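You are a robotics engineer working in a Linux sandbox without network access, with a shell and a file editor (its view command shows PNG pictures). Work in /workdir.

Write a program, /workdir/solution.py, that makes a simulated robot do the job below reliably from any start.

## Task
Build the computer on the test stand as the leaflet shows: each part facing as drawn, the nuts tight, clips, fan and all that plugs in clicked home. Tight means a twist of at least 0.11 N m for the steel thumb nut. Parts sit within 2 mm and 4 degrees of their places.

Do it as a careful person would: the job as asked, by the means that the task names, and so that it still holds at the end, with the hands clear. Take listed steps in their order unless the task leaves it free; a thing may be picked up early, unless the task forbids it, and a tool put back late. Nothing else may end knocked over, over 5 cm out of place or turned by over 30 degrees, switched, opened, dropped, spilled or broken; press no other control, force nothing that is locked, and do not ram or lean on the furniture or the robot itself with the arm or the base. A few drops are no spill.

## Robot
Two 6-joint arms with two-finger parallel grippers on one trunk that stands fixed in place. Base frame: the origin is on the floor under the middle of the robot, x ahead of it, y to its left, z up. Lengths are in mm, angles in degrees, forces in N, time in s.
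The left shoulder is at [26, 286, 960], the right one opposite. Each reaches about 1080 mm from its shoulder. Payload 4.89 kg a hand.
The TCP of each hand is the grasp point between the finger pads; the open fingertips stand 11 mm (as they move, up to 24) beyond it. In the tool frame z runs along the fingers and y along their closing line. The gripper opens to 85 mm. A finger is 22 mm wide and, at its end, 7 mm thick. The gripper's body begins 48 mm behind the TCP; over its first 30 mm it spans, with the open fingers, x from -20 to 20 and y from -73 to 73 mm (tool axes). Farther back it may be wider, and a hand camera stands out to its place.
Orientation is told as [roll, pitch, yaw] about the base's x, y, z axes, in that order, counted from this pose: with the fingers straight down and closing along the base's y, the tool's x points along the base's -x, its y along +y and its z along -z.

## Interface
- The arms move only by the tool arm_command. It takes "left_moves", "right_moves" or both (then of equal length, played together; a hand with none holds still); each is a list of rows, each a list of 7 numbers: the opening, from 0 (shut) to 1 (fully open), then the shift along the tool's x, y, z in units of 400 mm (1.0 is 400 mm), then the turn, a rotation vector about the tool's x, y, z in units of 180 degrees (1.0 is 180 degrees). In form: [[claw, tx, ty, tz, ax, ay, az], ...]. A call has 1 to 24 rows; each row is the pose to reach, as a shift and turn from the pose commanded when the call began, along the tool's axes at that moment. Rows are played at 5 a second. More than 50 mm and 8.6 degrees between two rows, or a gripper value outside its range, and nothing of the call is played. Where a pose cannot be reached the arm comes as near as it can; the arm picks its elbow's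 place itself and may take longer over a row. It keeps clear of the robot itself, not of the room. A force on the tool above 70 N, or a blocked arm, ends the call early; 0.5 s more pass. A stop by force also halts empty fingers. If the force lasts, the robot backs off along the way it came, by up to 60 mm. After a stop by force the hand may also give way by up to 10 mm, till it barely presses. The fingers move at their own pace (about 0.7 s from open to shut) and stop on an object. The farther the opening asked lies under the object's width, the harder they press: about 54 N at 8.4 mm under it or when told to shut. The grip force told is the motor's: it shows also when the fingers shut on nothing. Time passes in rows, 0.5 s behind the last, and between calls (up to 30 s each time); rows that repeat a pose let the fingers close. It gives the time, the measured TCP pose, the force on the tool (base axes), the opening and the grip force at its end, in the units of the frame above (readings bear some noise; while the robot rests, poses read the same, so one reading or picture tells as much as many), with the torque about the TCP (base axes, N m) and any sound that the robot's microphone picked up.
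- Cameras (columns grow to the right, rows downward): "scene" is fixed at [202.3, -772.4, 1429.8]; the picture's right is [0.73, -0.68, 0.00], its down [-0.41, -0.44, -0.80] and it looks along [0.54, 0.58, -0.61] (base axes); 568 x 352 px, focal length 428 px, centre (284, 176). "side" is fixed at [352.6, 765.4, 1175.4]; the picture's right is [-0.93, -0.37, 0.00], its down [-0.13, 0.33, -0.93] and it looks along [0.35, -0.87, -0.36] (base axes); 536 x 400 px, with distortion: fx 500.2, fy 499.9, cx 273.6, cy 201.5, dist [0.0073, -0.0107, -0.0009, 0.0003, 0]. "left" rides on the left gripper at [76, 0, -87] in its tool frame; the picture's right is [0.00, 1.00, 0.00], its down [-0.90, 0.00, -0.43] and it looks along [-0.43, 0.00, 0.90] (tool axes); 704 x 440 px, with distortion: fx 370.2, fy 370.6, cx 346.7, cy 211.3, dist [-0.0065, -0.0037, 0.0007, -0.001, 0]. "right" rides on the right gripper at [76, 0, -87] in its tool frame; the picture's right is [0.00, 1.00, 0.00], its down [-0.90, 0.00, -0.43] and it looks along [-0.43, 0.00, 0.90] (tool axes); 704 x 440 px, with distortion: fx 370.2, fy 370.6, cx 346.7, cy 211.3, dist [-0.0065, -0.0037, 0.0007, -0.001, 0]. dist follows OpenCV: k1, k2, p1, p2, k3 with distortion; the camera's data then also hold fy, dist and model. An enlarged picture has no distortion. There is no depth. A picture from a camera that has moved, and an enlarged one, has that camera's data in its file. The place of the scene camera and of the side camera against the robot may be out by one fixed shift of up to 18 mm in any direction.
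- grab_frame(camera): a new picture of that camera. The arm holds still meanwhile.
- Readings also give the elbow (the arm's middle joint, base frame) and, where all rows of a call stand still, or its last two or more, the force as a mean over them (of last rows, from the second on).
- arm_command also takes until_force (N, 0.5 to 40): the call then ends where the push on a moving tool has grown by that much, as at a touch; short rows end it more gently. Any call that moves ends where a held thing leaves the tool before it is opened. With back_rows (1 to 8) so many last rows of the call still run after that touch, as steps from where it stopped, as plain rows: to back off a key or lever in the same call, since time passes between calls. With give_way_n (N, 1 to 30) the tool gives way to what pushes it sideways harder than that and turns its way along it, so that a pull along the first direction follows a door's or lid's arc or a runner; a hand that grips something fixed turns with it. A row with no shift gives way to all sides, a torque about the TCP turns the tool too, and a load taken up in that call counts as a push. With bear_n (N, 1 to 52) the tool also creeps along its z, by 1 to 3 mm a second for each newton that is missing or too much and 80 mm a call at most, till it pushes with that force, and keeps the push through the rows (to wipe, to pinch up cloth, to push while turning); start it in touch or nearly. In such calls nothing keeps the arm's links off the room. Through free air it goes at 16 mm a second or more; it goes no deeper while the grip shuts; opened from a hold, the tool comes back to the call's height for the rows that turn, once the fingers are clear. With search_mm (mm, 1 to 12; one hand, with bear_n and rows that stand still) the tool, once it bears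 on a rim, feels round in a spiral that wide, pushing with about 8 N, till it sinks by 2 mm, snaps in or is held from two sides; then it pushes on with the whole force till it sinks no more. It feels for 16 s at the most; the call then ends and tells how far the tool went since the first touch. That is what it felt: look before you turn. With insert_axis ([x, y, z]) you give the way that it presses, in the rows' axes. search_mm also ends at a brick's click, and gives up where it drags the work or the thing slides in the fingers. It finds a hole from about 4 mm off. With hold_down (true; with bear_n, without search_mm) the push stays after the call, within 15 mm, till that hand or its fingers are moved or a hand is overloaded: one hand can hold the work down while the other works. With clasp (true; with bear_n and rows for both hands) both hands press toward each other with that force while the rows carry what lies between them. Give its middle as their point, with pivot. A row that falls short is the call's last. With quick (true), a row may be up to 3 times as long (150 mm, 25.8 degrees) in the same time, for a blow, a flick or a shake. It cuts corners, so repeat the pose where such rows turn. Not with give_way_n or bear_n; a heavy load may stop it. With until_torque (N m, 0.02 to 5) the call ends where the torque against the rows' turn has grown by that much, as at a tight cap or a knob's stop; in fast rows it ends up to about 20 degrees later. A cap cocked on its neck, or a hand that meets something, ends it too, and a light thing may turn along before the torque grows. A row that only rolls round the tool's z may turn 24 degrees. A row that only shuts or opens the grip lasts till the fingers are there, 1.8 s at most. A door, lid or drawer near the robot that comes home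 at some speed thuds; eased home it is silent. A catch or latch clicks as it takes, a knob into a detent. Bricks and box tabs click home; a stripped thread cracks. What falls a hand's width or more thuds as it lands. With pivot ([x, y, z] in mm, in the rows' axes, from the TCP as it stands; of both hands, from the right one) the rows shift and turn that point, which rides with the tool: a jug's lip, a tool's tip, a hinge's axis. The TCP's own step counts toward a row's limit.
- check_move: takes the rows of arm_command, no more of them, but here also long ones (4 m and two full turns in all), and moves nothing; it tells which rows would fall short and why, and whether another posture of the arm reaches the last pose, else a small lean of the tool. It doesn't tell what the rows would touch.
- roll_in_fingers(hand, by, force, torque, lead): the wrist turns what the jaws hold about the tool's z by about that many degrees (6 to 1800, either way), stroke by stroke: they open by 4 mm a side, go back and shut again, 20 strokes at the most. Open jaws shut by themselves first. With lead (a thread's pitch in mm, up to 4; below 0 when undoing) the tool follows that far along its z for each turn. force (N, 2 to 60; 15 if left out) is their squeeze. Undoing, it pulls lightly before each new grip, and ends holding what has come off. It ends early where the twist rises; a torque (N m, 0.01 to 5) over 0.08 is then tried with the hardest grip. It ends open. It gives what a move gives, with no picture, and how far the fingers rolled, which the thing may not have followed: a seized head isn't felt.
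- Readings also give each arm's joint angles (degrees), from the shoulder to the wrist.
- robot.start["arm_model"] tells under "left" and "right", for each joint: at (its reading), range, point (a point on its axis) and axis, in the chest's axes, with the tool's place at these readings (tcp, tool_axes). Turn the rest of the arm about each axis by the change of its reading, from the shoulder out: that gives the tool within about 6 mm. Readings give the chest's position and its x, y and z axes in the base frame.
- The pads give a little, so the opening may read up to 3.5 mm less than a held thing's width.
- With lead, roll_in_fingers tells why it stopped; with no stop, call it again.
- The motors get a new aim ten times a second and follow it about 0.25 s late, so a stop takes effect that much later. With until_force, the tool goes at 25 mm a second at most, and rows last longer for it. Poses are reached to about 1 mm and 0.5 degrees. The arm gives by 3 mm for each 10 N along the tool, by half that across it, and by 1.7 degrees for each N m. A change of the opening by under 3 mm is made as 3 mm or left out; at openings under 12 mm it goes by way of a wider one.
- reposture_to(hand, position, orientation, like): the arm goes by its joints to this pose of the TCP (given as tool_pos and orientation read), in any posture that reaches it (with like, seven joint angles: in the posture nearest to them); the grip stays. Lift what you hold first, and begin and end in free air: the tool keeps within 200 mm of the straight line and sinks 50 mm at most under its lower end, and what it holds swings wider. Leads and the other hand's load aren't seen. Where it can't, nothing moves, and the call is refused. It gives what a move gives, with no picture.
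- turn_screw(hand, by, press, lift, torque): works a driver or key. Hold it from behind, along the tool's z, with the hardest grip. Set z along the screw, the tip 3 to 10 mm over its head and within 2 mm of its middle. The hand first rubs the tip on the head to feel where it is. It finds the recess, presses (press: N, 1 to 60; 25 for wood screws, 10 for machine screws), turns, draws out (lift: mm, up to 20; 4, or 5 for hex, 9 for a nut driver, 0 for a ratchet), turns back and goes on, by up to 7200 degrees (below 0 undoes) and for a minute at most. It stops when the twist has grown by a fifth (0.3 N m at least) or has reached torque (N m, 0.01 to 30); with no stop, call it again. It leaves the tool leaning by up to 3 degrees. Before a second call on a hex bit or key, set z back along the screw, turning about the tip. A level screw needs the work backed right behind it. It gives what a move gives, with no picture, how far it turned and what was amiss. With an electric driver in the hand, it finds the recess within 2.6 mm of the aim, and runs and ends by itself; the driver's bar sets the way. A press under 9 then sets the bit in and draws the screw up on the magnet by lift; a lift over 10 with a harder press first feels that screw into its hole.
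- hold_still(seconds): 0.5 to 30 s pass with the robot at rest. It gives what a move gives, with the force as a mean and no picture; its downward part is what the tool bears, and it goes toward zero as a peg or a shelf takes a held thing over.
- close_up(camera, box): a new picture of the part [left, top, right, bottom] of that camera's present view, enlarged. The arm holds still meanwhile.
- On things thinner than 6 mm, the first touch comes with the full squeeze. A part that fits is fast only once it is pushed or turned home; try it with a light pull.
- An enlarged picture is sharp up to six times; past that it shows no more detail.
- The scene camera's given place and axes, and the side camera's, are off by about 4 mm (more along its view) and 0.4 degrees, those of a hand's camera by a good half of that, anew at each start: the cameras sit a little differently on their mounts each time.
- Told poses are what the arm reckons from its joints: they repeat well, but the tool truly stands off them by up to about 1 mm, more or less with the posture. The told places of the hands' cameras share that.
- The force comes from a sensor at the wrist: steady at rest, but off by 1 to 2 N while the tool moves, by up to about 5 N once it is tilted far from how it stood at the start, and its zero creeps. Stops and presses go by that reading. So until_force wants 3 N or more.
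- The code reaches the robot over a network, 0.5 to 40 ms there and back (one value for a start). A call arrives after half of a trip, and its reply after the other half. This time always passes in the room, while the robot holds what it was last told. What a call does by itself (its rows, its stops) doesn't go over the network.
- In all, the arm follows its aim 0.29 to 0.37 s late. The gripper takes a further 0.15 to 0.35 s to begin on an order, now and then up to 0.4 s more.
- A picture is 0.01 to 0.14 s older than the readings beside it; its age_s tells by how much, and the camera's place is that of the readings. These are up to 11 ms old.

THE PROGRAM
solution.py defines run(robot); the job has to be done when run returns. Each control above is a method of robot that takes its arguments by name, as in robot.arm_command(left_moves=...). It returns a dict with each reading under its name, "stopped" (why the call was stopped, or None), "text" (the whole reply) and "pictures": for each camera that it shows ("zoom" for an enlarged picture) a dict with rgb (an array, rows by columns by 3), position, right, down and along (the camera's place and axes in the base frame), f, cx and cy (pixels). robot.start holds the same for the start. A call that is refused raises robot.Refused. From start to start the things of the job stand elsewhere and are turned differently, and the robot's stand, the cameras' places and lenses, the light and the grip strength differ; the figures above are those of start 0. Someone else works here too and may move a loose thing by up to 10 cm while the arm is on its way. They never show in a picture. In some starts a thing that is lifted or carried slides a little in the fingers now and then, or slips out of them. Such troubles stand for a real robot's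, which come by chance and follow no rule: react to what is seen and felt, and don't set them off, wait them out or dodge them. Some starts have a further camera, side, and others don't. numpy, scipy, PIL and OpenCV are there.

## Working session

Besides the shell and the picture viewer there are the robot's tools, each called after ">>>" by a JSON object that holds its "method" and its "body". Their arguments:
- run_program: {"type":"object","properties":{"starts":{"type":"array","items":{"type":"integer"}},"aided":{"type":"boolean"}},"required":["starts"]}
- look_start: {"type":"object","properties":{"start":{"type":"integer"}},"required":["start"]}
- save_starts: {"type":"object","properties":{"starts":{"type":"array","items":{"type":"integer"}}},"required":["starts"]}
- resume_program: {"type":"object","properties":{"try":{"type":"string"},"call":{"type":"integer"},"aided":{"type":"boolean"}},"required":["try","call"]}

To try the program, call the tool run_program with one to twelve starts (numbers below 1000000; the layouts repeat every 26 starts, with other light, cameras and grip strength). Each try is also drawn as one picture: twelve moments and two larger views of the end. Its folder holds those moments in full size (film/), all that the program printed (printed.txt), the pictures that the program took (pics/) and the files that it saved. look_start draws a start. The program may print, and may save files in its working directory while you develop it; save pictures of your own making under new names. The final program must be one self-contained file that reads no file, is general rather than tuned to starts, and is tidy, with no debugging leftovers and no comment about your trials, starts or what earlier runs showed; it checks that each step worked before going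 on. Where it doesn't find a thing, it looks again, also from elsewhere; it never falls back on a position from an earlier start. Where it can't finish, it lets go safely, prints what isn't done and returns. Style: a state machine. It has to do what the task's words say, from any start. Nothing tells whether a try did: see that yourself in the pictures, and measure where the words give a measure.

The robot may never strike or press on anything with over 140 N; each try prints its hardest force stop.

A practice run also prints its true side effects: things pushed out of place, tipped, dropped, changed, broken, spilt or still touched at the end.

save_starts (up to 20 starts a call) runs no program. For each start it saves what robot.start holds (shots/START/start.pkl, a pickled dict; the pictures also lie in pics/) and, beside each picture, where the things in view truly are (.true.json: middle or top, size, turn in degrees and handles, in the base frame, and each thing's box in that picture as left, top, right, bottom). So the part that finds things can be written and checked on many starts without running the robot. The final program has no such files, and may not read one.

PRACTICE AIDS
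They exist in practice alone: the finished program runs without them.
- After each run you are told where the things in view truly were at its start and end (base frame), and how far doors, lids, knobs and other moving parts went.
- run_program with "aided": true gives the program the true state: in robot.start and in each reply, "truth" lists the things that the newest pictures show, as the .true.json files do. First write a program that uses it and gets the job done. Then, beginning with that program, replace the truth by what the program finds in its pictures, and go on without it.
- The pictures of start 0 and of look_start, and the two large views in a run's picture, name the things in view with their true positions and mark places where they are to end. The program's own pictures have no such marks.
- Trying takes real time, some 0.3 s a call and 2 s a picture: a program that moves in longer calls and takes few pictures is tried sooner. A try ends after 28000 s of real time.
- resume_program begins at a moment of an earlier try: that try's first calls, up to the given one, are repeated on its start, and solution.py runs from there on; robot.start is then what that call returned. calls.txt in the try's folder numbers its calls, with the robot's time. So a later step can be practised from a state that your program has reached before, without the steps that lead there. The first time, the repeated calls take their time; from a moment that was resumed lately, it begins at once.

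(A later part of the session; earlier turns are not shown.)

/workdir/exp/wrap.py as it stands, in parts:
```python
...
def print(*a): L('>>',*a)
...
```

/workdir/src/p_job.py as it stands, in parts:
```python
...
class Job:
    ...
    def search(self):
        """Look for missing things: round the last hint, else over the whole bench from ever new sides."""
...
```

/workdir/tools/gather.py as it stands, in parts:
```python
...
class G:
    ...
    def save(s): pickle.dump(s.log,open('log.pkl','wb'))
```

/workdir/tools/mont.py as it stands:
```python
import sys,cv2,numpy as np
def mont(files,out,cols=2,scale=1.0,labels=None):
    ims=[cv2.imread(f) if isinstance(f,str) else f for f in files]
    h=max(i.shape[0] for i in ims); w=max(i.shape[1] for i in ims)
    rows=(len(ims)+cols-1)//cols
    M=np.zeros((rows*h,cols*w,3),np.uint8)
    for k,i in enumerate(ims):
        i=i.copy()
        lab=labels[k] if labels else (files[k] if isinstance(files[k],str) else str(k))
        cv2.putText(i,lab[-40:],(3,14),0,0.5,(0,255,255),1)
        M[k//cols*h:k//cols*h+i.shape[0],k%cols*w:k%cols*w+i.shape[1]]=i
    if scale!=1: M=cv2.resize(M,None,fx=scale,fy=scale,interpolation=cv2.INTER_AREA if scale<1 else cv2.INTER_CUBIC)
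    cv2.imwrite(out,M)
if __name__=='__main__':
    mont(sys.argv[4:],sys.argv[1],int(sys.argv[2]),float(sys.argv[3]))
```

View /tmp/m.png

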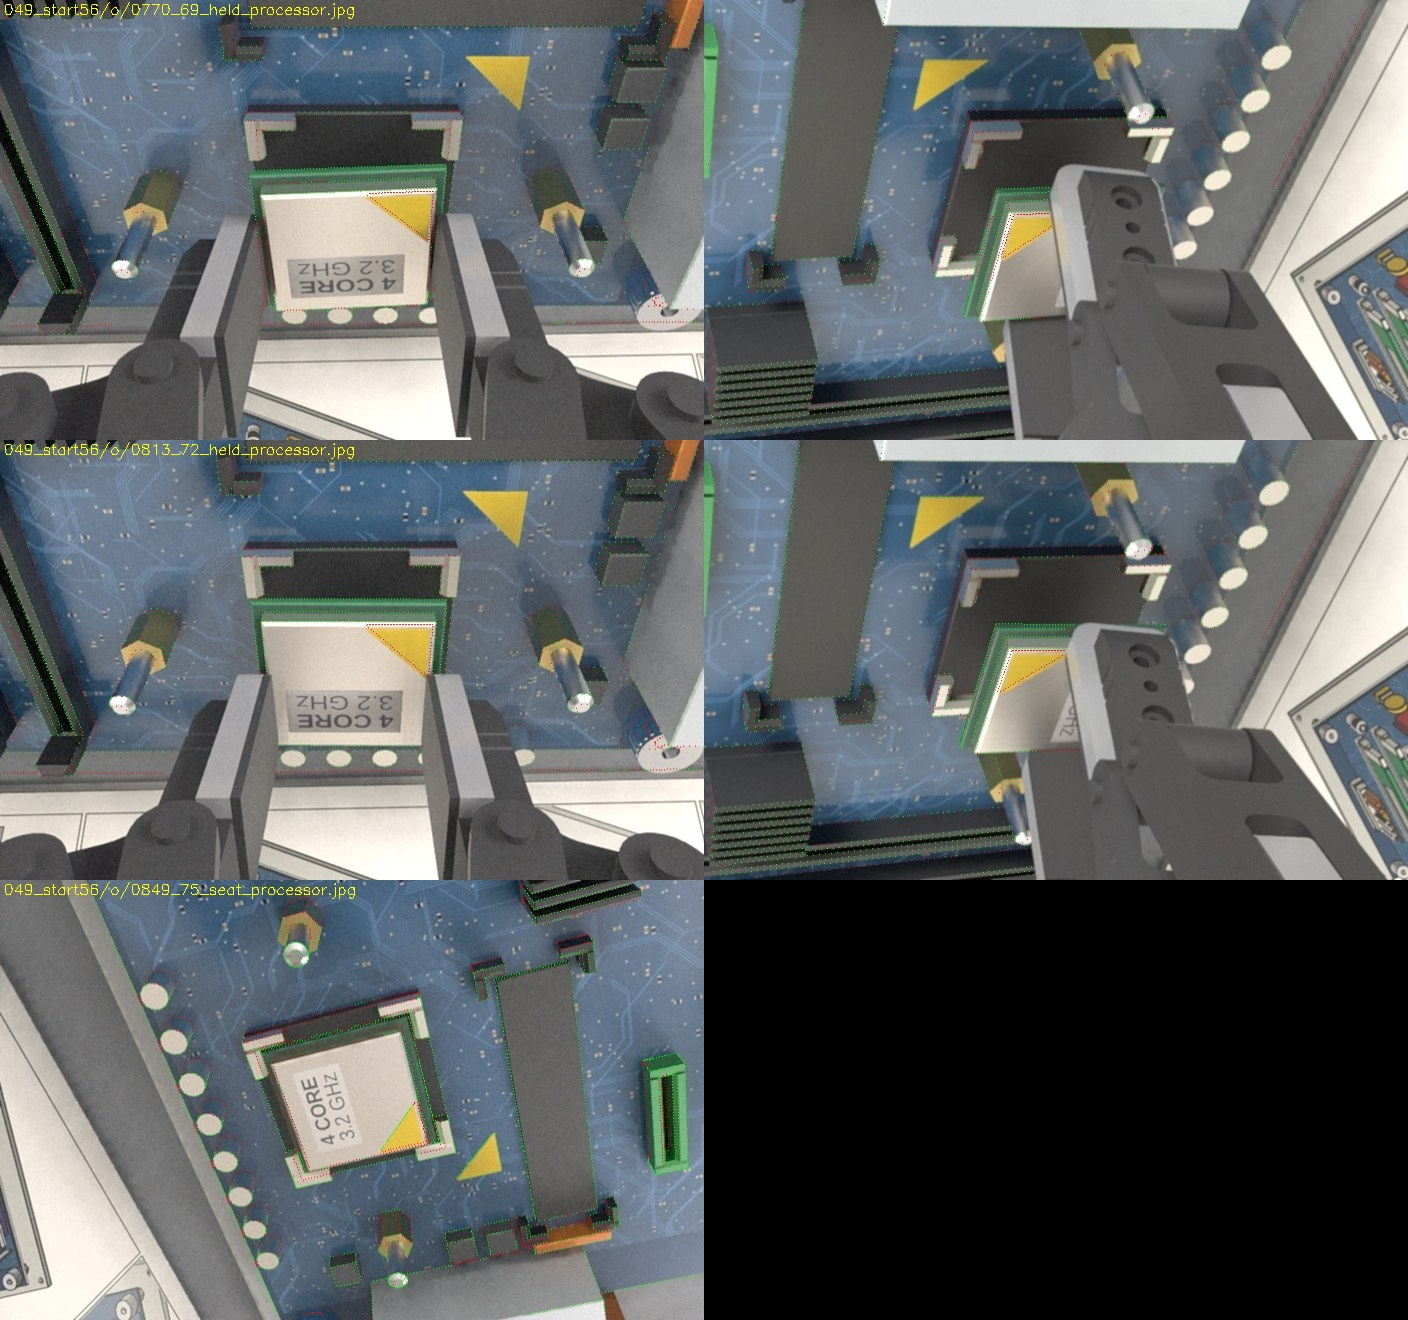

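```bash
cd /workdir && cat src/g_kinds.py
```

```text
# ----------------------------------------------------------------------------
# Kinds of things: how they lie, how they can be held, and where they go.
# ----------------------------------------------------------------------------

ROUND = 12
BITES = np.array([2.2, 3.2, 4.5, 5.8, 7.2, 8.6, 10.5, 13.0, 16.0, 20.0, 25.0])
SIDE_STEPS = np.array([-34.0, -26, -19, -13, -8, -5, -2.5, 0, 2.5, 5, 8, 13, 19, 26, 34])


class Grasps:
    """Tool poses in a part's frame, each with the width held, a cost and the number of its group of likes.

    Exact grasps lay the pads flat on two faces, so that the part keeps its pose as they shut.
    """

    def __init__(self, tools, widths, costs, groups, exact=True):
        self.tools, self.widths, self.costs, self.groups, self.exact = tools, widths, costs, groups, exact

    @staticmethod
    def single(tool, width):
        return Grasps(tool[None], vec(width), vec(0), np.zeros(1, int))

    @staticmethod
    def either_way(rows, exact=True):
        """From rows of (tool, width, cost, what makes it like others), with the hand either way round."""
        groups = {}
        rows = [(tool @ spin, width, cost, groups.setdefault((like, flip), len(groups)))
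                for tool, width, cost, like in rows for flip, spin in enumerate(pose(rotation=yaws(2)))]
        return Grasps(*map(np.array, zip(*rows)), exact) if rows else None


def rough_grasps(shape, placed):
    """Pinches across a thing as it lies, with level pads that may stand askew to its sides; or None."""
    points, middle = apply(placed, shape.wire), apply(placed, shape.centre)
    low, high = points[:, 2].min(), points[:, 2].max()
    sides = [heading(axis) for axis in placed[:3, :3].T if abs(axis[2]) < 0.8]
    shifts = [shift for shift in (0, 5, -5, 11, -11, 18, -18, 28, -28, 40, -40) if abs(shift) < 0.8 * shape.radius]
    rows = []
    for side, skew, lean in itertools.product(sides, (0, 8, -8, 16, -16, 24, -24), range(-50, 51, 10)):
        axes = rot(EZ, side + skew + 90) @ rot(EY, lean) @ FINGERS_DOWN
        for shift, height in itertools.product(shifts, {low + 1.2, max(low + 1.2, high - 7), max(low + 1.2, high - 14)}):
            tips = middle * (1, 1, 0) + shift * direction(side + skew + 90) + EZ * (height + 11 * abs(axes[2, 0]))
            local = (points - tips) @ axes
            maybe, surely = (local[(np.abs(local[:, 0]) < half) & (local[:, 2] < depth)] for half, depth in ((12, 3), (9, -2)))
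            if len(surely) < 8:
                continue
            ends = surely[:, 1].min(), surely[:, 1].max()
            contacts = np.array([surely[np.abs(surely[:, 1] - end) < 0.8].mean(0) for end in ends])
            width, doubt = np.ptp(maybe[:, 1]), np.ptp(maybe[:, 1]) - np.ptp(ends)
            slant = length((contacts[1] - contacts[0]) * (1, 0, 1)) / max(np.ptp(ends), 1)
            lever = length((tips + axes @ contacts.mean(0) - middle)[:2])
            if 8 < width < 78 and doubt < 5 and slant < 0.45:
                tool = pose(tips + axes @ (0, maybe[:, 1].min() + width / 2, -fingertip_reach(width)), axes)
                cost = 8 + abs(skew) / 6 + doubt + 6 * slant + lever / 8 + 8 / -contacts[:, 2].max()
                rows.append((inverse(placed) @ tool, 2.0 * math.ceil(width / 2), cost, (side, skew, lean)))
    return Grasps.either_way(rows, exact=False)


def nudges(shape, placed, on_top):
    """Shut fingertips ready to move a thing that lies over the origin along x: behind it to push, or on its top to drag."""
    points = apply(placed, shape.wire)
    rear, height = points[np.abs(points[:, 1]) < 17, 0].min(), points[:, 2].max()
    farthest = points[length(points[:, :2]).argmax()] * (1, 1, 0)
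    rows = []
    for tilt, azimuth, roll in itertools.product((0, 12, 24, 34, 44), range(0, 360, 30), range(0, 180, 30)):
        axes = rot(direction(azimuth), tilt) @ rot(EZ, roll) @ FINGERS_DOWN
        (x_ahead, y_ahead, z_ahead), (x_aside, _, _), (x_up, y_up, z_up) = axes
        lowest_edge, raised = 6 * np.clip(3 * x_up, -1, 1), 11 * abs(x_up) + 9 * abs(y_up)
        overhang = height * max(z_ahead / z_up, 0)
        if on_top:
            corner = lowest_edge * axes[:, 0] + 6 * np.clip(3 * y_up, -1, 1) * axes[:, 1]
            choices = [((corner + share * farthest) * (1, 1, 0) + (height - 1 + raised) * EZ, 8 + tilt / 4 + 20 * abs(share))
                       for share in (0, 0.35, -0.35)]
        else:
            choices = [(vec(rear - 2.5 - 11 * abs(x_ahead) - 12 * abs(y_ahead) - overhang, lowest_edge * x_aside, 0.5 + raised),
                        8 * (1 - abs(y_ahead)) + 12 * abs(x_up) + overhang / 2)]
        for tips, cost in choices * bool(tilt or not azimuth):
            rows.append((pose(tips - axes[:, 2] * fingertip_reach(0), axes), 0.0, cost, len(rows)))
    return Grasps.either_way(rows, exact=False)


class Grip:
    """Two opposite faces of a part: a box, and the axis along which the fingers close on it.

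    spare is a span along z that the fingers leave free for the other hand.
    """

    def __init__(self, axis, xs, ys, zs, cost=0.0, spare=None):
        self.index, self.spans, self.cost = "xyz".index(axis), np.array([xs, ys, zs], float), cost
        self.spare = [(square(40), square(40), spare)] if spare else []
        self.width = float(np.ptp(self.spans[self.index]))

    def _face_points(self):
        marks = [np.linspace(low, high, 1 if k == self.index else max(2, int((high - low) / 1.5) + 1))
                 for k, (low, high) in enumerate(self.spans)]
        points = np.array(list(itertools.product(*marks)))
        points[:, self.index] = self.spans[self.index].mean()
        return points

    def placements(self, shape, heavy):
        """Ways to lay the pads on the faces, as rows of Grasps without the group's number."""
        closing, middle, points = np.eye(3)[self.index], self.spans.mean(1), self._face_points()
        for angle in range(0, 360, 10):
            axes = frame_zy(rot(closing, angle) @ np.roll(closing, 1), closing)
            across, _, along = ((points - middle) @ axes).T
            for side in SIDE_STEPS:
                under = np.abs(across - side) < 9.5
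                if not under.any():
                    continue
                tips = along[under].min() + BITES
                touch = under & (along < tips[:, None] - 0.3)
                share = touch / touch.sum(1, keepdims=True)
                contacts = share @ points
                spread = np.sqrt(np.maximum(share @ length(points) ** 2 - length(contacts) ** 2, 0.1))
                lever = length((contacts - shape.centre) * (1 - closing))
                costs = (self.cost + 12 / BITES + 10 / spread + ((share @ across - side) / 5) ** 2
                         + lever / (8 if heavy else 25) + 0.1 * np.maximum(tips - along[under].max() - 7, 0))
                for k in np.flatnonzero((costs < 14) & (tips < along[under].max() + 12)):
                    place = middle + axes @ (side, 0, tips[k] - fingertip_reach(self.width))
                    yield pose(place, axes), costs[k], (angle, round(side / 9))

    def room(self, shape, tools):
        """Whether the hand at each tool pose touches the part nowhere but on the two faces."""
        spans = finger_spans(self.width + 5, self.width + 0.7) + body_spans(self.width + 0.7)[:3]
        return Boxes.at(spans, tools).gaps(Boxes.at(list(shape.hull) + self.spare, np.eye(4)), 0.1) > 0


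class Kind:
    """What is known of a kind of thing.

    turns is its symmetry about z; ups are the sides that usually lie up, and other_ups those that may after a fall;
    cell is the grain, in mm, at which it is searched; faint makes up for edges that hardly show;
    entry is how deep it goes into its seat, and drop how far short of that the fingers may let it go.
    """

    def __init__(self, name, shape, grips=(), count=1, turns=1, ups=(EZ,), other_ups=(), cell=2, faint=1.0,
                 entry=6.0, clicks=True, drop=0.0):
        self.name, self.shape, self.grips, self.count, self.turns = name, shape, grips, count, turns
        self.ups, self.other_ups, self.cell, self.faint = ups, other_ups, cell, faint
        self.entry, self.clicks, self.drop = entry, clicks, drop
        self.symmetries = pose(rotation=yaws(turns))

    def grasps(self):
        rows = []
        for number, grip in enumerate(self.grips):
            found = list(grip.placements(self.shape, heavy=self.shape.radius > 100))
            fitting = itertools.compress(found, grip.room(self.shape, np.array([tool for tool, _, _ in found])))
            rows += [(tool, grip.width, cost, (number, like)) for tool, cost, like in fitting]
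        return Grasps.either_way(rows)

    def side_up(self, placed):
        """The direction, in its own frame, that is up once the thing has settled from a pose."""
        if self.turns == ROUND and abs(placed[2, 2]) < 0.7:
            return unit(placed[2, :3] * (1, 1, 0))
        sides = [like @ side for like in yaws(self.turns) for side in self.ups + self.other_ups + (-EZ,) * (self.turns == ROUND)]
        return max(sides, key=lambda side: placed[2, :3] @ side)

    def likelihood(self, placed):
        """Less than 1 for a side up that is rare."""
        if self is NUT:
            return 1.0 if abs(placed[2, 2]) > 0.6 else 0.6
        return 1.0 if self.turns == ROUND or max(placed[2, :3] @ up for up in self.ups) > 0.64 else 0.8

    def offset(self, placed, seat):
        """How a pose stands off a seat: (sideways, height, turn)."""
        shift = placed[:3, 3] - seat[:3, 3]
        turns = angle_between(placed[:3, 2], seat[:3, 2]) if self.turns == ROUND else distance(placed @ self.symmetries, seat)[1]
        return length(shift[:2]), shift[2], np.min(turns)

    def equals(self, placed):
        """All poses that mean the same; a round thing is first rolled so that its y axis is level."""
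        if self.turns == ROUND and abs(placed[2, 2]) < 0.97:
            placed = pose(placed[:3, 3], frame_zy(placed[:3, 2], np.cross(EZ, placed[:3, 2])))
        return placed @ self.symmetries


def card_kind(name, shape, plug, thickness_grips):
    ends, top = (shape.low[0], shape.high[0]), shape.high[2] - 0.2
    grips = thickness_grips + [Grip("z", square(plug), square(2), (0, top), 1.5)]
    if ends[1] - ends[0] < 78:
        grips.append(Grip("x", ends, square(2), (6.1, top), 0.5))
    return Kind(name, shape, grips, ups=(EY, EZ), other_ups=(-EY,))


BOARD = Kind("mainboard", board_shape(), [Grip(axis, about(25, 22.1), about(-13, 22), (3, 17.2)) for axis in "xy"],
             cell=4, entry=10.1, clicks=False)
NUT = Kind("thumb nut", nut_shape(), [Grip("y", square(3), square(16), (0, 10)), Grip("z", square(12), square(12), (0, 10), 4)],
           count=4, turns=ROUND, other_ups=(EX,), cell=1, entry=7.7, clicks=False, drop=3.5)
PROCESSOR = Kind("processor", processor_shape(), [Grip("x", square(37.5), square(33), (0, 2.4)),
                                                  Grip("y", square(33), square(37.5), (0, 2.4)),
                                                  Grip("x", square(33.1), square(33), (1.7, 4.6), 3),
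                                                  Grip("y", square(33), square(33.1), (1.7, 4.6), 3)],
                 other_ups=(-EZ,), faint=1.7, entry=3.5, clicks=False, drop=1.5)
STICK = Kind("storage stick", stick_shape(), [Grip("y", square(80), square(22.1), (0, 9.7)),
                                              Grip("x", square(80), square(22.1), (0, 6.9), 4)],
             other_ups=(-EZ, EY, -EY), entry=3.6)
COOLER = Kind("cooler", cooler_shape(), [Grip("y", square(58), square(58.1), (3, 32)),
                                         Grip("x", square(58.1), square(58), (6.7, 32), 0.5)],
              turns=2, other_ups=(-EZ, EY), entry=16.0, clicks=False)
CLIP = Kind("cooler clip", clip_shape(), [Grip("y", square(1), square(13), (0, 33)), Grip("z", square(8), square(8), (0, 34), 3)],
            count=2, turns=ROUND, ups=(EX,), other_ups=(EZ, -EZ), entry=12.9)
FAN = Kind("fan", fan_shape(), [Grip("y", square(50), square(50.1), (0, 15))], turns=4, other_ups=(-EZ, EX), entry=4.1)
MEMORY = Kind("memory module", memory_shape(), [Grip("x", square(6.35), square(133), (5.9, 31)),
                                                Grip("z", square(2), square(133), (0, 31), 3)],
              count=2, other_ups=(EX, -EX), faint=1.5, entry=15.5)
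POWER = Kind("power module", power_shape(), [Grip("y", (-4, 2), square(52.2), (6.1, 38)),
                                             Grip("x", (-3.1, 4.95), square(44), (15, 35)),
                                             Grip("z", (-3.1, -1.1), square(50), (0, 38), 2)],
             ups=(EX,), other_ups=(-EX, EZ))
NETWORK = card_kind("network card", network_shape(), 26, [Grip("y", (-33, 35), square(2), (33.6, 43.5)),
                                                          Grip("y", (-14, 35), (-2.6, 1), (10, 43.5), 1.5)])
GRAPHICS = card_kind("graphics card", graphics_shape(), 80, [Grip("y", (-55, 56), (-5.1, 1), (10, 53.2)),
                                                             Grip("y", (-13, 29), (-12, 1), (10, 51.6))])
DIAGNOSTIC = card_kind("diagnostic card", diagnostic_shape(), 40, [Grip("y", (-33, -1), square(2), (10, 39.5)),
                                                                   Grip("y", (0, 26), (-5, 1), (17.7, 35.4))])
BEEPER = Kind("beeper", beeper_shape(), [Grip("y", square(1), square(12.5), (6.1, 17.4)),
                                         Grip("y", square(1), square(12.5), (6.1, 8.7), -4, spare=(10.5, 18)),
                                         Grip("y", square(1), square(12.5), (12.7, 17.4), -3, spare=(0, 12.7)),
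                                         Grip("z", square(4), square(4), (0, 17.4), 3)],
              turns=ROUND, ups=(EX,), other_ups=(EZ, -EZ), cell=1)
CELL = Kind("coin cell", cell_shape(), [Grip("y", square(14), square(4.4), about(19.7, 14)),
                                        Grip("x", square(14.1), square(6.1), (5.7, 10.3)),
                                        Grip("x", square(20.8), square(4), about(19.7, 2.5))],
            turns=2, other_ups=(EY, unit(vec(1, 0, 0.25))), cell=1, faint=1.2)

STAND = Kind("test stand", stand_shape(), cell=4)
RACK = Kind("rack", rack_shape(), cell=4)
BLOCK = Kind("block", block_shape(), cell=4)
REST = Kind("board rest", rest_shape(), turns=2, cell=4)
PEDESTAL = Kind("pedestal", pedestal_shape(), turns=4)
LEAFLET = Kind("leaflet", leaflet_shape())

FIXTURES = [RACK, BLOCK, REST]
PARTS = [BOARD, GRAPHICS, NETWORK, DIAGNOSTIC, COOLER, FAN, MEMORY, POWER, STICK, PROCESSOR, CLIP, CELL, BEEPER, NUT]
LEAFLET_BY_STAND = pose((-5, 122, 0), rot(EX, 59.6))

# The leaflet's steps, each with its seat: the mainboard's in the stand's frame, all others in the board's.
STEPS = [(kind, pose((*place, height))) for kind, places, height in (
    (BOARD, [(0, 0)], 18 + BOARD_THICKNESS), (NUT, BOARD_HOLES, 0.0), (PROCESSOR, [PROCESSOR_AT], 3.9), (STICK, [STICK_AT], 1.8),
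    (COOLER, [PROCESSOR_AT], 8.95), (CLIP, STUDS_AT, 15.05), (FAN, [PROCESSOR_AT], 41.0), (MEMORY, MEMORY_AT, 0.6),
    (POWER, [POWER_AT], 0.6), (NETWORK, [NETWORK_AT], 0.6), (GRAPHICS, [GRAPHICS_AT], 0.6), (DIAGNOSTIC, [DIAGNOSTIC_AT], 0.6),
    (BEEPER, [BEEPER_AT], 0.6), (CELL, [CELL_AT], 0.8)) for place in places]
```

```bash
cd /workdir && cat > tools/t_heights.py <<'E'
import re,glob,sys,collections
import numpy as np
rows=collections.defaultdict(list)
for d in sorted(glob.glob('runs/04*')+glob.glob('runs/05*')):
    try: L=open(d+'/log.txt').read().splitlines()
    except: continue
    cur=None
    for l in L:
        m=re.match(r'\[\d+\] INSERT (.*) step',l)
        if m: cur=m[1]; hs=[]; seek=False; continue
        if cur:
            m=re.search(r' at \[([^\]]*)\]',l)
            if m: hs.append(float(m[1].split()[2]))
            if 'seek' in l: seek=True
            m=re.match(r'\[\d+\] (CHECK|TIGHTEN|>>)',l)
            if m:
                if hs: rows[cur].append((hs[-1],d[5:],m[1],seek))
                cur=None
for k in ('mainboard','processor','storage stick','cooler'):
    print(k); print('  ',' '.join(f"{h:.1f}{'!' if r=='>>' else ''}{'s' if s else ''}"+(f"({d})" if h>1.2 else '') for h,d,r,s in sorted(rows[k])))
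E
python tools/t_heights.py
```

```text
mainboard
   0.0 0.3 0.4 0.6 0.6 0.7 0.7 0.8 1.0 1.1 40.9!(042_start1) 112.9!(042_start6)
processor
   0.5 0.5 0.5 0.7 0.8 0.8 0.8 0.9 1.0 1.1 1.2 1.2 1.2 1.3s(040_start37) 1.3(041_start53) 1.3(049_start61) 1.3(049_start62) 1.4(042_start6) 1.5s(040_start34) 1.7s(040_start43) 1.9!s(049_start56) 2.0!s(041_start47) 2.2!s(041_start52) 2.5!s(049_start56) 38.7!(042_start24) 39.2!(042_start24) 39.3!(042_start1) 63.5!(042_start6) 64.0!(042_start16) 64.2!(042_start6)
storage stick
   -1.1 -0.7 -0.7 -0.6 -0.5 -0.5 -0.5 -0.5 -0.5 -0.4 -0.4 -0.3 -0.3 -0.3 -0.3 -0.3 -0.2 -0.2 -0.2 -0.1 -0.1 -0.1 -0.1 -0.0 0.0 0.0 0.0 0.0 0.0 0.0 0.1 0.2 63.9!(042_start1) 64.2!(042_start6)
cooler
   -0.4 -0.3 -0.2 -0.2 -0.2 -0.1 -0.1 -0.0 0.0s 0.1 0.1 0.1 0.1 0.1 0.2 0.3 0.4 0.5 0.5 0.5 0.6 1.3(041_start47) 2.9!s(049_start56) 62.8!(042_start24) 64.1!(042_start1) 64.3!(042_start16)
```

```bash
cd /workdir && for d in runs/04[0-9]*; do awk -v d=$d '/CHECK processor/{f=1;next} f&&/seat error/{s=s" "$0} f&&/>>/{print substr(d,6), s, $3,$4,$5; f=0; s=""}' $d/log.txt 2>/dev/null; done | sed 's/\[[0-9]*\]   seat error//g' | cut -c1-150; tools/lg 041_start47 0 2000 170 | grep -A28 "INSERT processor" | head -70
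```

```text
040_start34   [ 0.1 -0.   1.6] processor fitted 
040_start36   [0.1 0.  1.9] processor fitted 
040_start37   [0.2 0.3 1.5] processor fitted 
040_start39   [0.2 0.1 1.9] processor fitted 
040_start40   [0.1 0.  1.8] processor fitted 
040_start41   [0.2 0.2 1.6] processor fitted 
040_start43   [ 0.2 -0.3  1.3] processor fitted 
040_start44   [ 0.1 -0.1  2. ] processor fitted 
040_start46   [ 0.5 -0.3  1.1] processor fitted 
041_start42   [0.5 0.3 1.5] processor fitted 
041_start47   [0.4 0.3 1.3] processor fitted 
041_start48   [ 0.2 -0.   2.1] processor fitted 
041_start49   [0.4 0.1 2. ] processor fitted 
041_start50   [0.1 0.3 1.9] processor fitted 
041_start51   [ 0.3 -0.   0.8] processor fitted 
041_start52   [0.2 0.1 2. ] processor fitted 
041_start53   [0.4 0.1 1.8] processor fitted 
041_start55   [0.3 0.2 1.5] processor fitted 
041_start57   [0.4 0.1 2.1] processor fitted 
042_start1   [0.1 0.2 1.4] processor fitted 
042_start16   [0.2 0.1 2. ] processor fitted 
042_start24   [0.2 0.3 2. ] processor fitted 
042_start6   [ 0.5 -0.1  0.3] processor fitted 
049_start54   [ 0.6 -0.3  1.9] processor fitted 
049_start56   [0.6 0.1 0.6] processor fitted 
049_start58   [0.1 0.3 1.8] processor fitted 
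049_start60   [0.4 0.  1.9] processor fitted 
049_start61   [0.3 0.3 2.1] processor fitted 
049_start62   [0.5 0.1 1.7] processor fitted 
049_start63   [ 0.4 -0.3  1.9] processor fitted 
049_start64   [ 0.2 -0.1  1.6] processor fitted 
049_start65   [ 0.2 -0.   1.6] processor fitted 
[596] INSERT processor step 5 t=1513 cpu=54 r5/t10/w38 in part [ 0.  -1.3 23.1][180.  10. -90.]
[601]   register [-1.7  0.3 -0.5] [ 0.1  0.2 -0. ]
[601]   register [0.2 0.2 0.5] [ 0.1  0.  -0.1]
[601]   held 2 1.00 change in tool [-0.6 -0.3 -1. ] [2.1 0.5 0.7]
[603]   feel {'until_force': 4.0} True [ 0.1 -0.5  6.4] F [-0.2  0.8  0.6]
[604]      at [ 0.5 -0.6  2.2] [-0.3  0.  -0.2] F [-2.5  0.4  7.3] 
[605]      at [ 0.5 -0.5  2. ] [-0.5 -0.1 -0.2] F [-4.1  0.1 13.7] 
[607]      seek [ 0.5 -2.   2.5] [ 0.1  0.  -0.2] F [-0.7  6.4  7.4] 
[609]      seek [0.7 1.1 2.3] [-0.3 -0.3 -0.2] F [ 0.  -4.   5.9] 
[611]      seek [2.1 0.1 2.3] [-0.3  0.1 -0.2] F [-0.4  1.2  0.5] STOPPED
[613]      seek [-0.6 -0.8  2.7] [-0.1 -0.2 -0.3] F [ 7.1 -0.2  6.9] 
[615]      seek [ 1.9 -1.9  2.4] [-0.1  0.4 -0.2] F [-3.4  2.6  7. ] 
[617]      seek [-0.7  1.   2.4] [-0.2 -0.1 -0.4] F [ 4.6 -2.6  5.5] 
[619]      seek [2.2 0.9 2.6] [-0.2  0.2 -0.4] F [-4.4 -3.5  7.2] 
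[621]      seek [-1.1 -1.5  2.5] [ 0.3 -0.1 -0.4] F [5.2 3.7 6.3] 
[621]   seek False
[622] >> insert: the processor stands 2.7 mm over its seat
[623]   way_over NONE 0.0s
[623] PUT_DOWN processor step 5 t=1562 cpu=55 r40/t12/w38 in part [ 0.5 -2.  22. ][178.   10.5 -89.3]
[625]   feel {'until_force': 4.0} True [ 0.3 -0.2  7.3] F [-0.8  0.   1.6]
[628] CHOOSE processor step 5 t=1574 cpu=55 
[628] LOCATE processor step 5 t=1574 cpu=55 
[632]   relocate processor True 0.95 [ 100.4 -213.2    1.1][-1.1  0.6 92.4] moved [-0.7 -0.2 -3.7] err 
[632]   relocate fan True 0.67 [ 158.6 -180.9   -0.6][  2.7  -0.9 127.6] moved [-0.7  0.5  0.5] err 
[632]   relocate power module True 0.75 [  86.3 -144.3    7.9][ 176.2  -84.1 -147.4] moved [-0.5  0.3 -0.6] err 
[632]   way_to_seat r17/t9/w33 in part [ 0.  -1.6 26.8][180.  10. -90.] 0.0s
[632] PICK processor step 5 t=1583 cpu=56 
[634]   pregrasp [-0.8  0.1 -0.3] open 47.1
[636]   feel {'until_force': 6} False [-0.1  0.1 -0.2] F [-1.   0.2  0.7]
--
[649] INSERT processor step 5 t=1618 cpu=57 r6/t0/w33 in part [-0.   0.  24.7][180.   0. 180.]
[656]   register [-2.4  1.2 -0.2] [ 0.2  0.  -0. ]
[656]   register [-0.4 -0.1  0.7] [-0.2 -0.2 -0.2]
[656]   held 2 0.98 change in tool [0.5 0.1 0. ] [-0.5 -0.1 -0.2]
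[660]   feel {'until_force': 4.0} True [-0.   0.3  5.1] F [-0.4  0.1  0. ]
[661]      at [-0.1  0.7  1. ] [ 0.3 -0.6  0.2] F [-2.  -1.   8.2] 
[662]      at [-0.   0.5  0.8] [ 0.6 -0.5  0.2] F [ 0.2  0.8 12.8] 
[665] CHECK processor step 5 t=1653 cpu=58 
[666]   register [-2.3  1.1 -0.5] [ 0.2 -0.  -0.1]
[666]   seat error [0.4 0.3 1.3]
[666] >> processor fitted
[666] CHOOSE  step 6 t=1653 cpu=58 
[666] LOCATE storage stick step 6 t=1653 cpu=58 
[670]   relocate storage stick True 0.70 [ 311.7 -165.4   -1.6][  0.2   4.7 -19.4] moved [-1.9  0.4 -0.6] err 
[670]   way_to_seat r10/t5/w22 in part [-5.   0.  29.3][180.   0. 180.] 0.6s
[670] PICK storage stick step 6 t=1662 cpu=59 
[673]   pregrasp [-0.3  0.6  0.7] open 36.1
[675]   feel {'until_force': 6} False [ 0.8 -0.2  0.7] F [-0.5  0.2  0.3]
[676]   grips True 22.0 22.1
[677]   grips True 22.0 22.1
[677] INSERT storage stick step 6 t=1678 cpu=59 r3/t0/w22 in part [-5.   0.  29.3][180.   0. 180.]
[682]   register [-2.7  1.2 -0.3] [ 0.1  0.  -0.1]
[682]   register [-0.6  0.3  0.6] [-0.   0.2 -0.1]
[682]   held 2 0.84 change in tool [ 0.7 -0.  -0.8] [ 0.3 -3.3 -0.2]
[684]   feel {'until_force': 4.0} True [-0.3  0.5  5.5] F [-1.1  1.1  0.9]
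[685]      at [-0.3  0.5  1.3] [-0.   0.1 -0.1] F [-2.9  0.6  8.9] 
[686]      at [-0.4  0.4  1.2] [-0.  -0.  -0.1] F [-2.2  1.8 14.1] 
[687] TXT heard: snap
[687]      at [-0.5  0.9  0.1] [-0.   0.2 -0.1] F [-5.8  2.  21.5] 
```

```bash
cd /workdir && python tools/mont.py /tmp/m.jpg 1 1.0 runs/049_start56/o/0853* runs/049_start56/o/0855* runs/049_start56/o/0864* && python -c "
from PIL import Image; im=Image.open('/tmp/m.jpg'); print(im.size); im.save('/tmp/m.png')"; tools/lg 049_start56 868 935 200
```

```text
(1408, 1320)
[868]   relocate storage stick False 0.69 [ 213.6 -140.9   -2.1][0.6 3.5 5.9] moved [0. 0. 0.] err 
[868] CHOOSE  step 6 t=2051 cpu=111 
[868] SEARCH  step 6 t=2051 cpu=111 
[872]   discovered [('storage stick', 0.49, [213, -141, 17])] missing []
[872] CHOOSE  step 6 t=2060 cpu=122 
[872] LOCATE storage stick step 6 t=2060 cpu=122 
[876]   relocate storage stick True 0.51 [ 213.9 -141.8   -0.5][-0.9  1.2  5. ] moved [ -0.3  -1.1 -12.8] err 
[876]   way_to_seat NONE 0.1s
[876]   way_aside r13/t1/w80 in part [ 0.  -5.  16.6][180.  -0. -90.] 0.1s
[876] PICK storage stick step 6 t=2077 cpu=125 
[878]   pregrasp [ 0.4 -0.  -0.3] open 85.0
[880]   feel {'until_force': 6} False [-0.3 -0.8  0.2] F [-0.5 -0.3  0.7]
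[881]   grips True 79.9 80.0
[882]   grips True 79.9 80.0
[882]   way_over NONE 0.1s
[882] PUT_DOWN storage stick step 6 t=2091 cpu=126 r23/t1/w80 in part [ 0.  -5.  16.6][180.  -0. -90.]
[884]   feel {'until_force': 4.0} True [-0.4  0.   7.1] F [-0.6 -0.6  1. ]
[887] CHOOSE storage stick step 6 t=2103 cpu=126 
[887] LOCATE storage stick step 6 t=2103 cpu=126 
[891]   relocate storage stick True 0.87 [ 182.1 -200.4   -0.7][-0.1 -0.1 89.5] moved [ 0.6 -0.1 -1.7] err 
[891]   way_to_seat r10/t10/w22 in part [ 4.3  0.  29.2][180. -10. 180.] 0.0s
[891] PICK storage stick step 6 t=2111 cpu=126 
[893]   pregrasp [ 0.  -0.5 -1.1] open 36.1
[897]   feel {'until_force': 6} False [ 0.1 -0.1  0.2] F [-0.7 -0.6 -0.1]
[898]   grips True 22.1 22.1
[899]   grips True 22.1 22.1
[899] INSERT storage stick step 6 t=2126 cpu=126 r3/t10/w22 in part [ 4.3  0.  29.2][180. -10. 180.]
[906]   register [0.4 0.3 1.2] [0.2 0.1 0. ]
[906]   register [-0.3 -0.4  0.4] [-0.   0.2 -0.1]
[906]   held 2 0.82 change in tool [ 1.   0.  -0.4] [-0.2  0.6  0.2]
[909]   feel {'until_force': 4.0} True [ 0.8 -0.   5.2] F [-0.7  0.1  1.2]
[910]      at [ 0.5 -0.1  1. ] [-0.3 -0.1  0.1] F [ 0.2 -0.4  8. ] 
[911]      at [ 0.1 -0.1  1. ] [-0.2 -0.1  0.1] F [-0.1 -0.3 13.1] 
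[912] TXT heard: snap
[912]      at [ 0.4 -0.2 -0.1] [-0.3 -0.1  0.1] F [-0.9 -2.1 20. ] 
[915] CHECK storage stick step 6 t=2160 cpu=127 
[916]   register [0.3 0.3 1.1] [0.2 0.1 0. ]
[916]   seat error [ 0.4 -1.1  0.5]
[916] >> storage stick fitted
[916] CHOOSE  step 7 t=2160 cpu=127 
[916] LOCATE cooler step 7 t=2160 cpu=127 
[920]   relocate cooler True 0.49 [ -30.8 -212.6    6.8][  1.1   6.1 128.1] moved [-1.4 -0.7  8.3] err 
[920]   way_to_seat r7/t4/w58 in part [-1.8  0.  27.8][180.  10. 180.] 0.6s
[920] PICK cooler step 7 t=2168 cpu=130 
[922]   pregrasp [-0.6  0.3  0.4] open 72.1
[924]   feel {'until_force': 6} False [-0.  -0.3  0.4] F [-0.2  0.   0.9]
[925]   grips True 58.4 58.1
[926]   grips True 58.4 58.1
[926] INSERT cooler step 7 t=2181 cpu=130 r3/t10/w58 in part [-1.8  0.  27.8][180.  10. 180.]
[933]   register [-0.6 -0.4  1.1] [-0.1 -0.  -0. ]
[933]   register [-0.4 -0.3  0.3] [-0.   0.  -0.1]
[933]   held 2 0.41 change in tool [ 0.9 -0.3  0.1] [ 0.3  0.5 -0.2]
```

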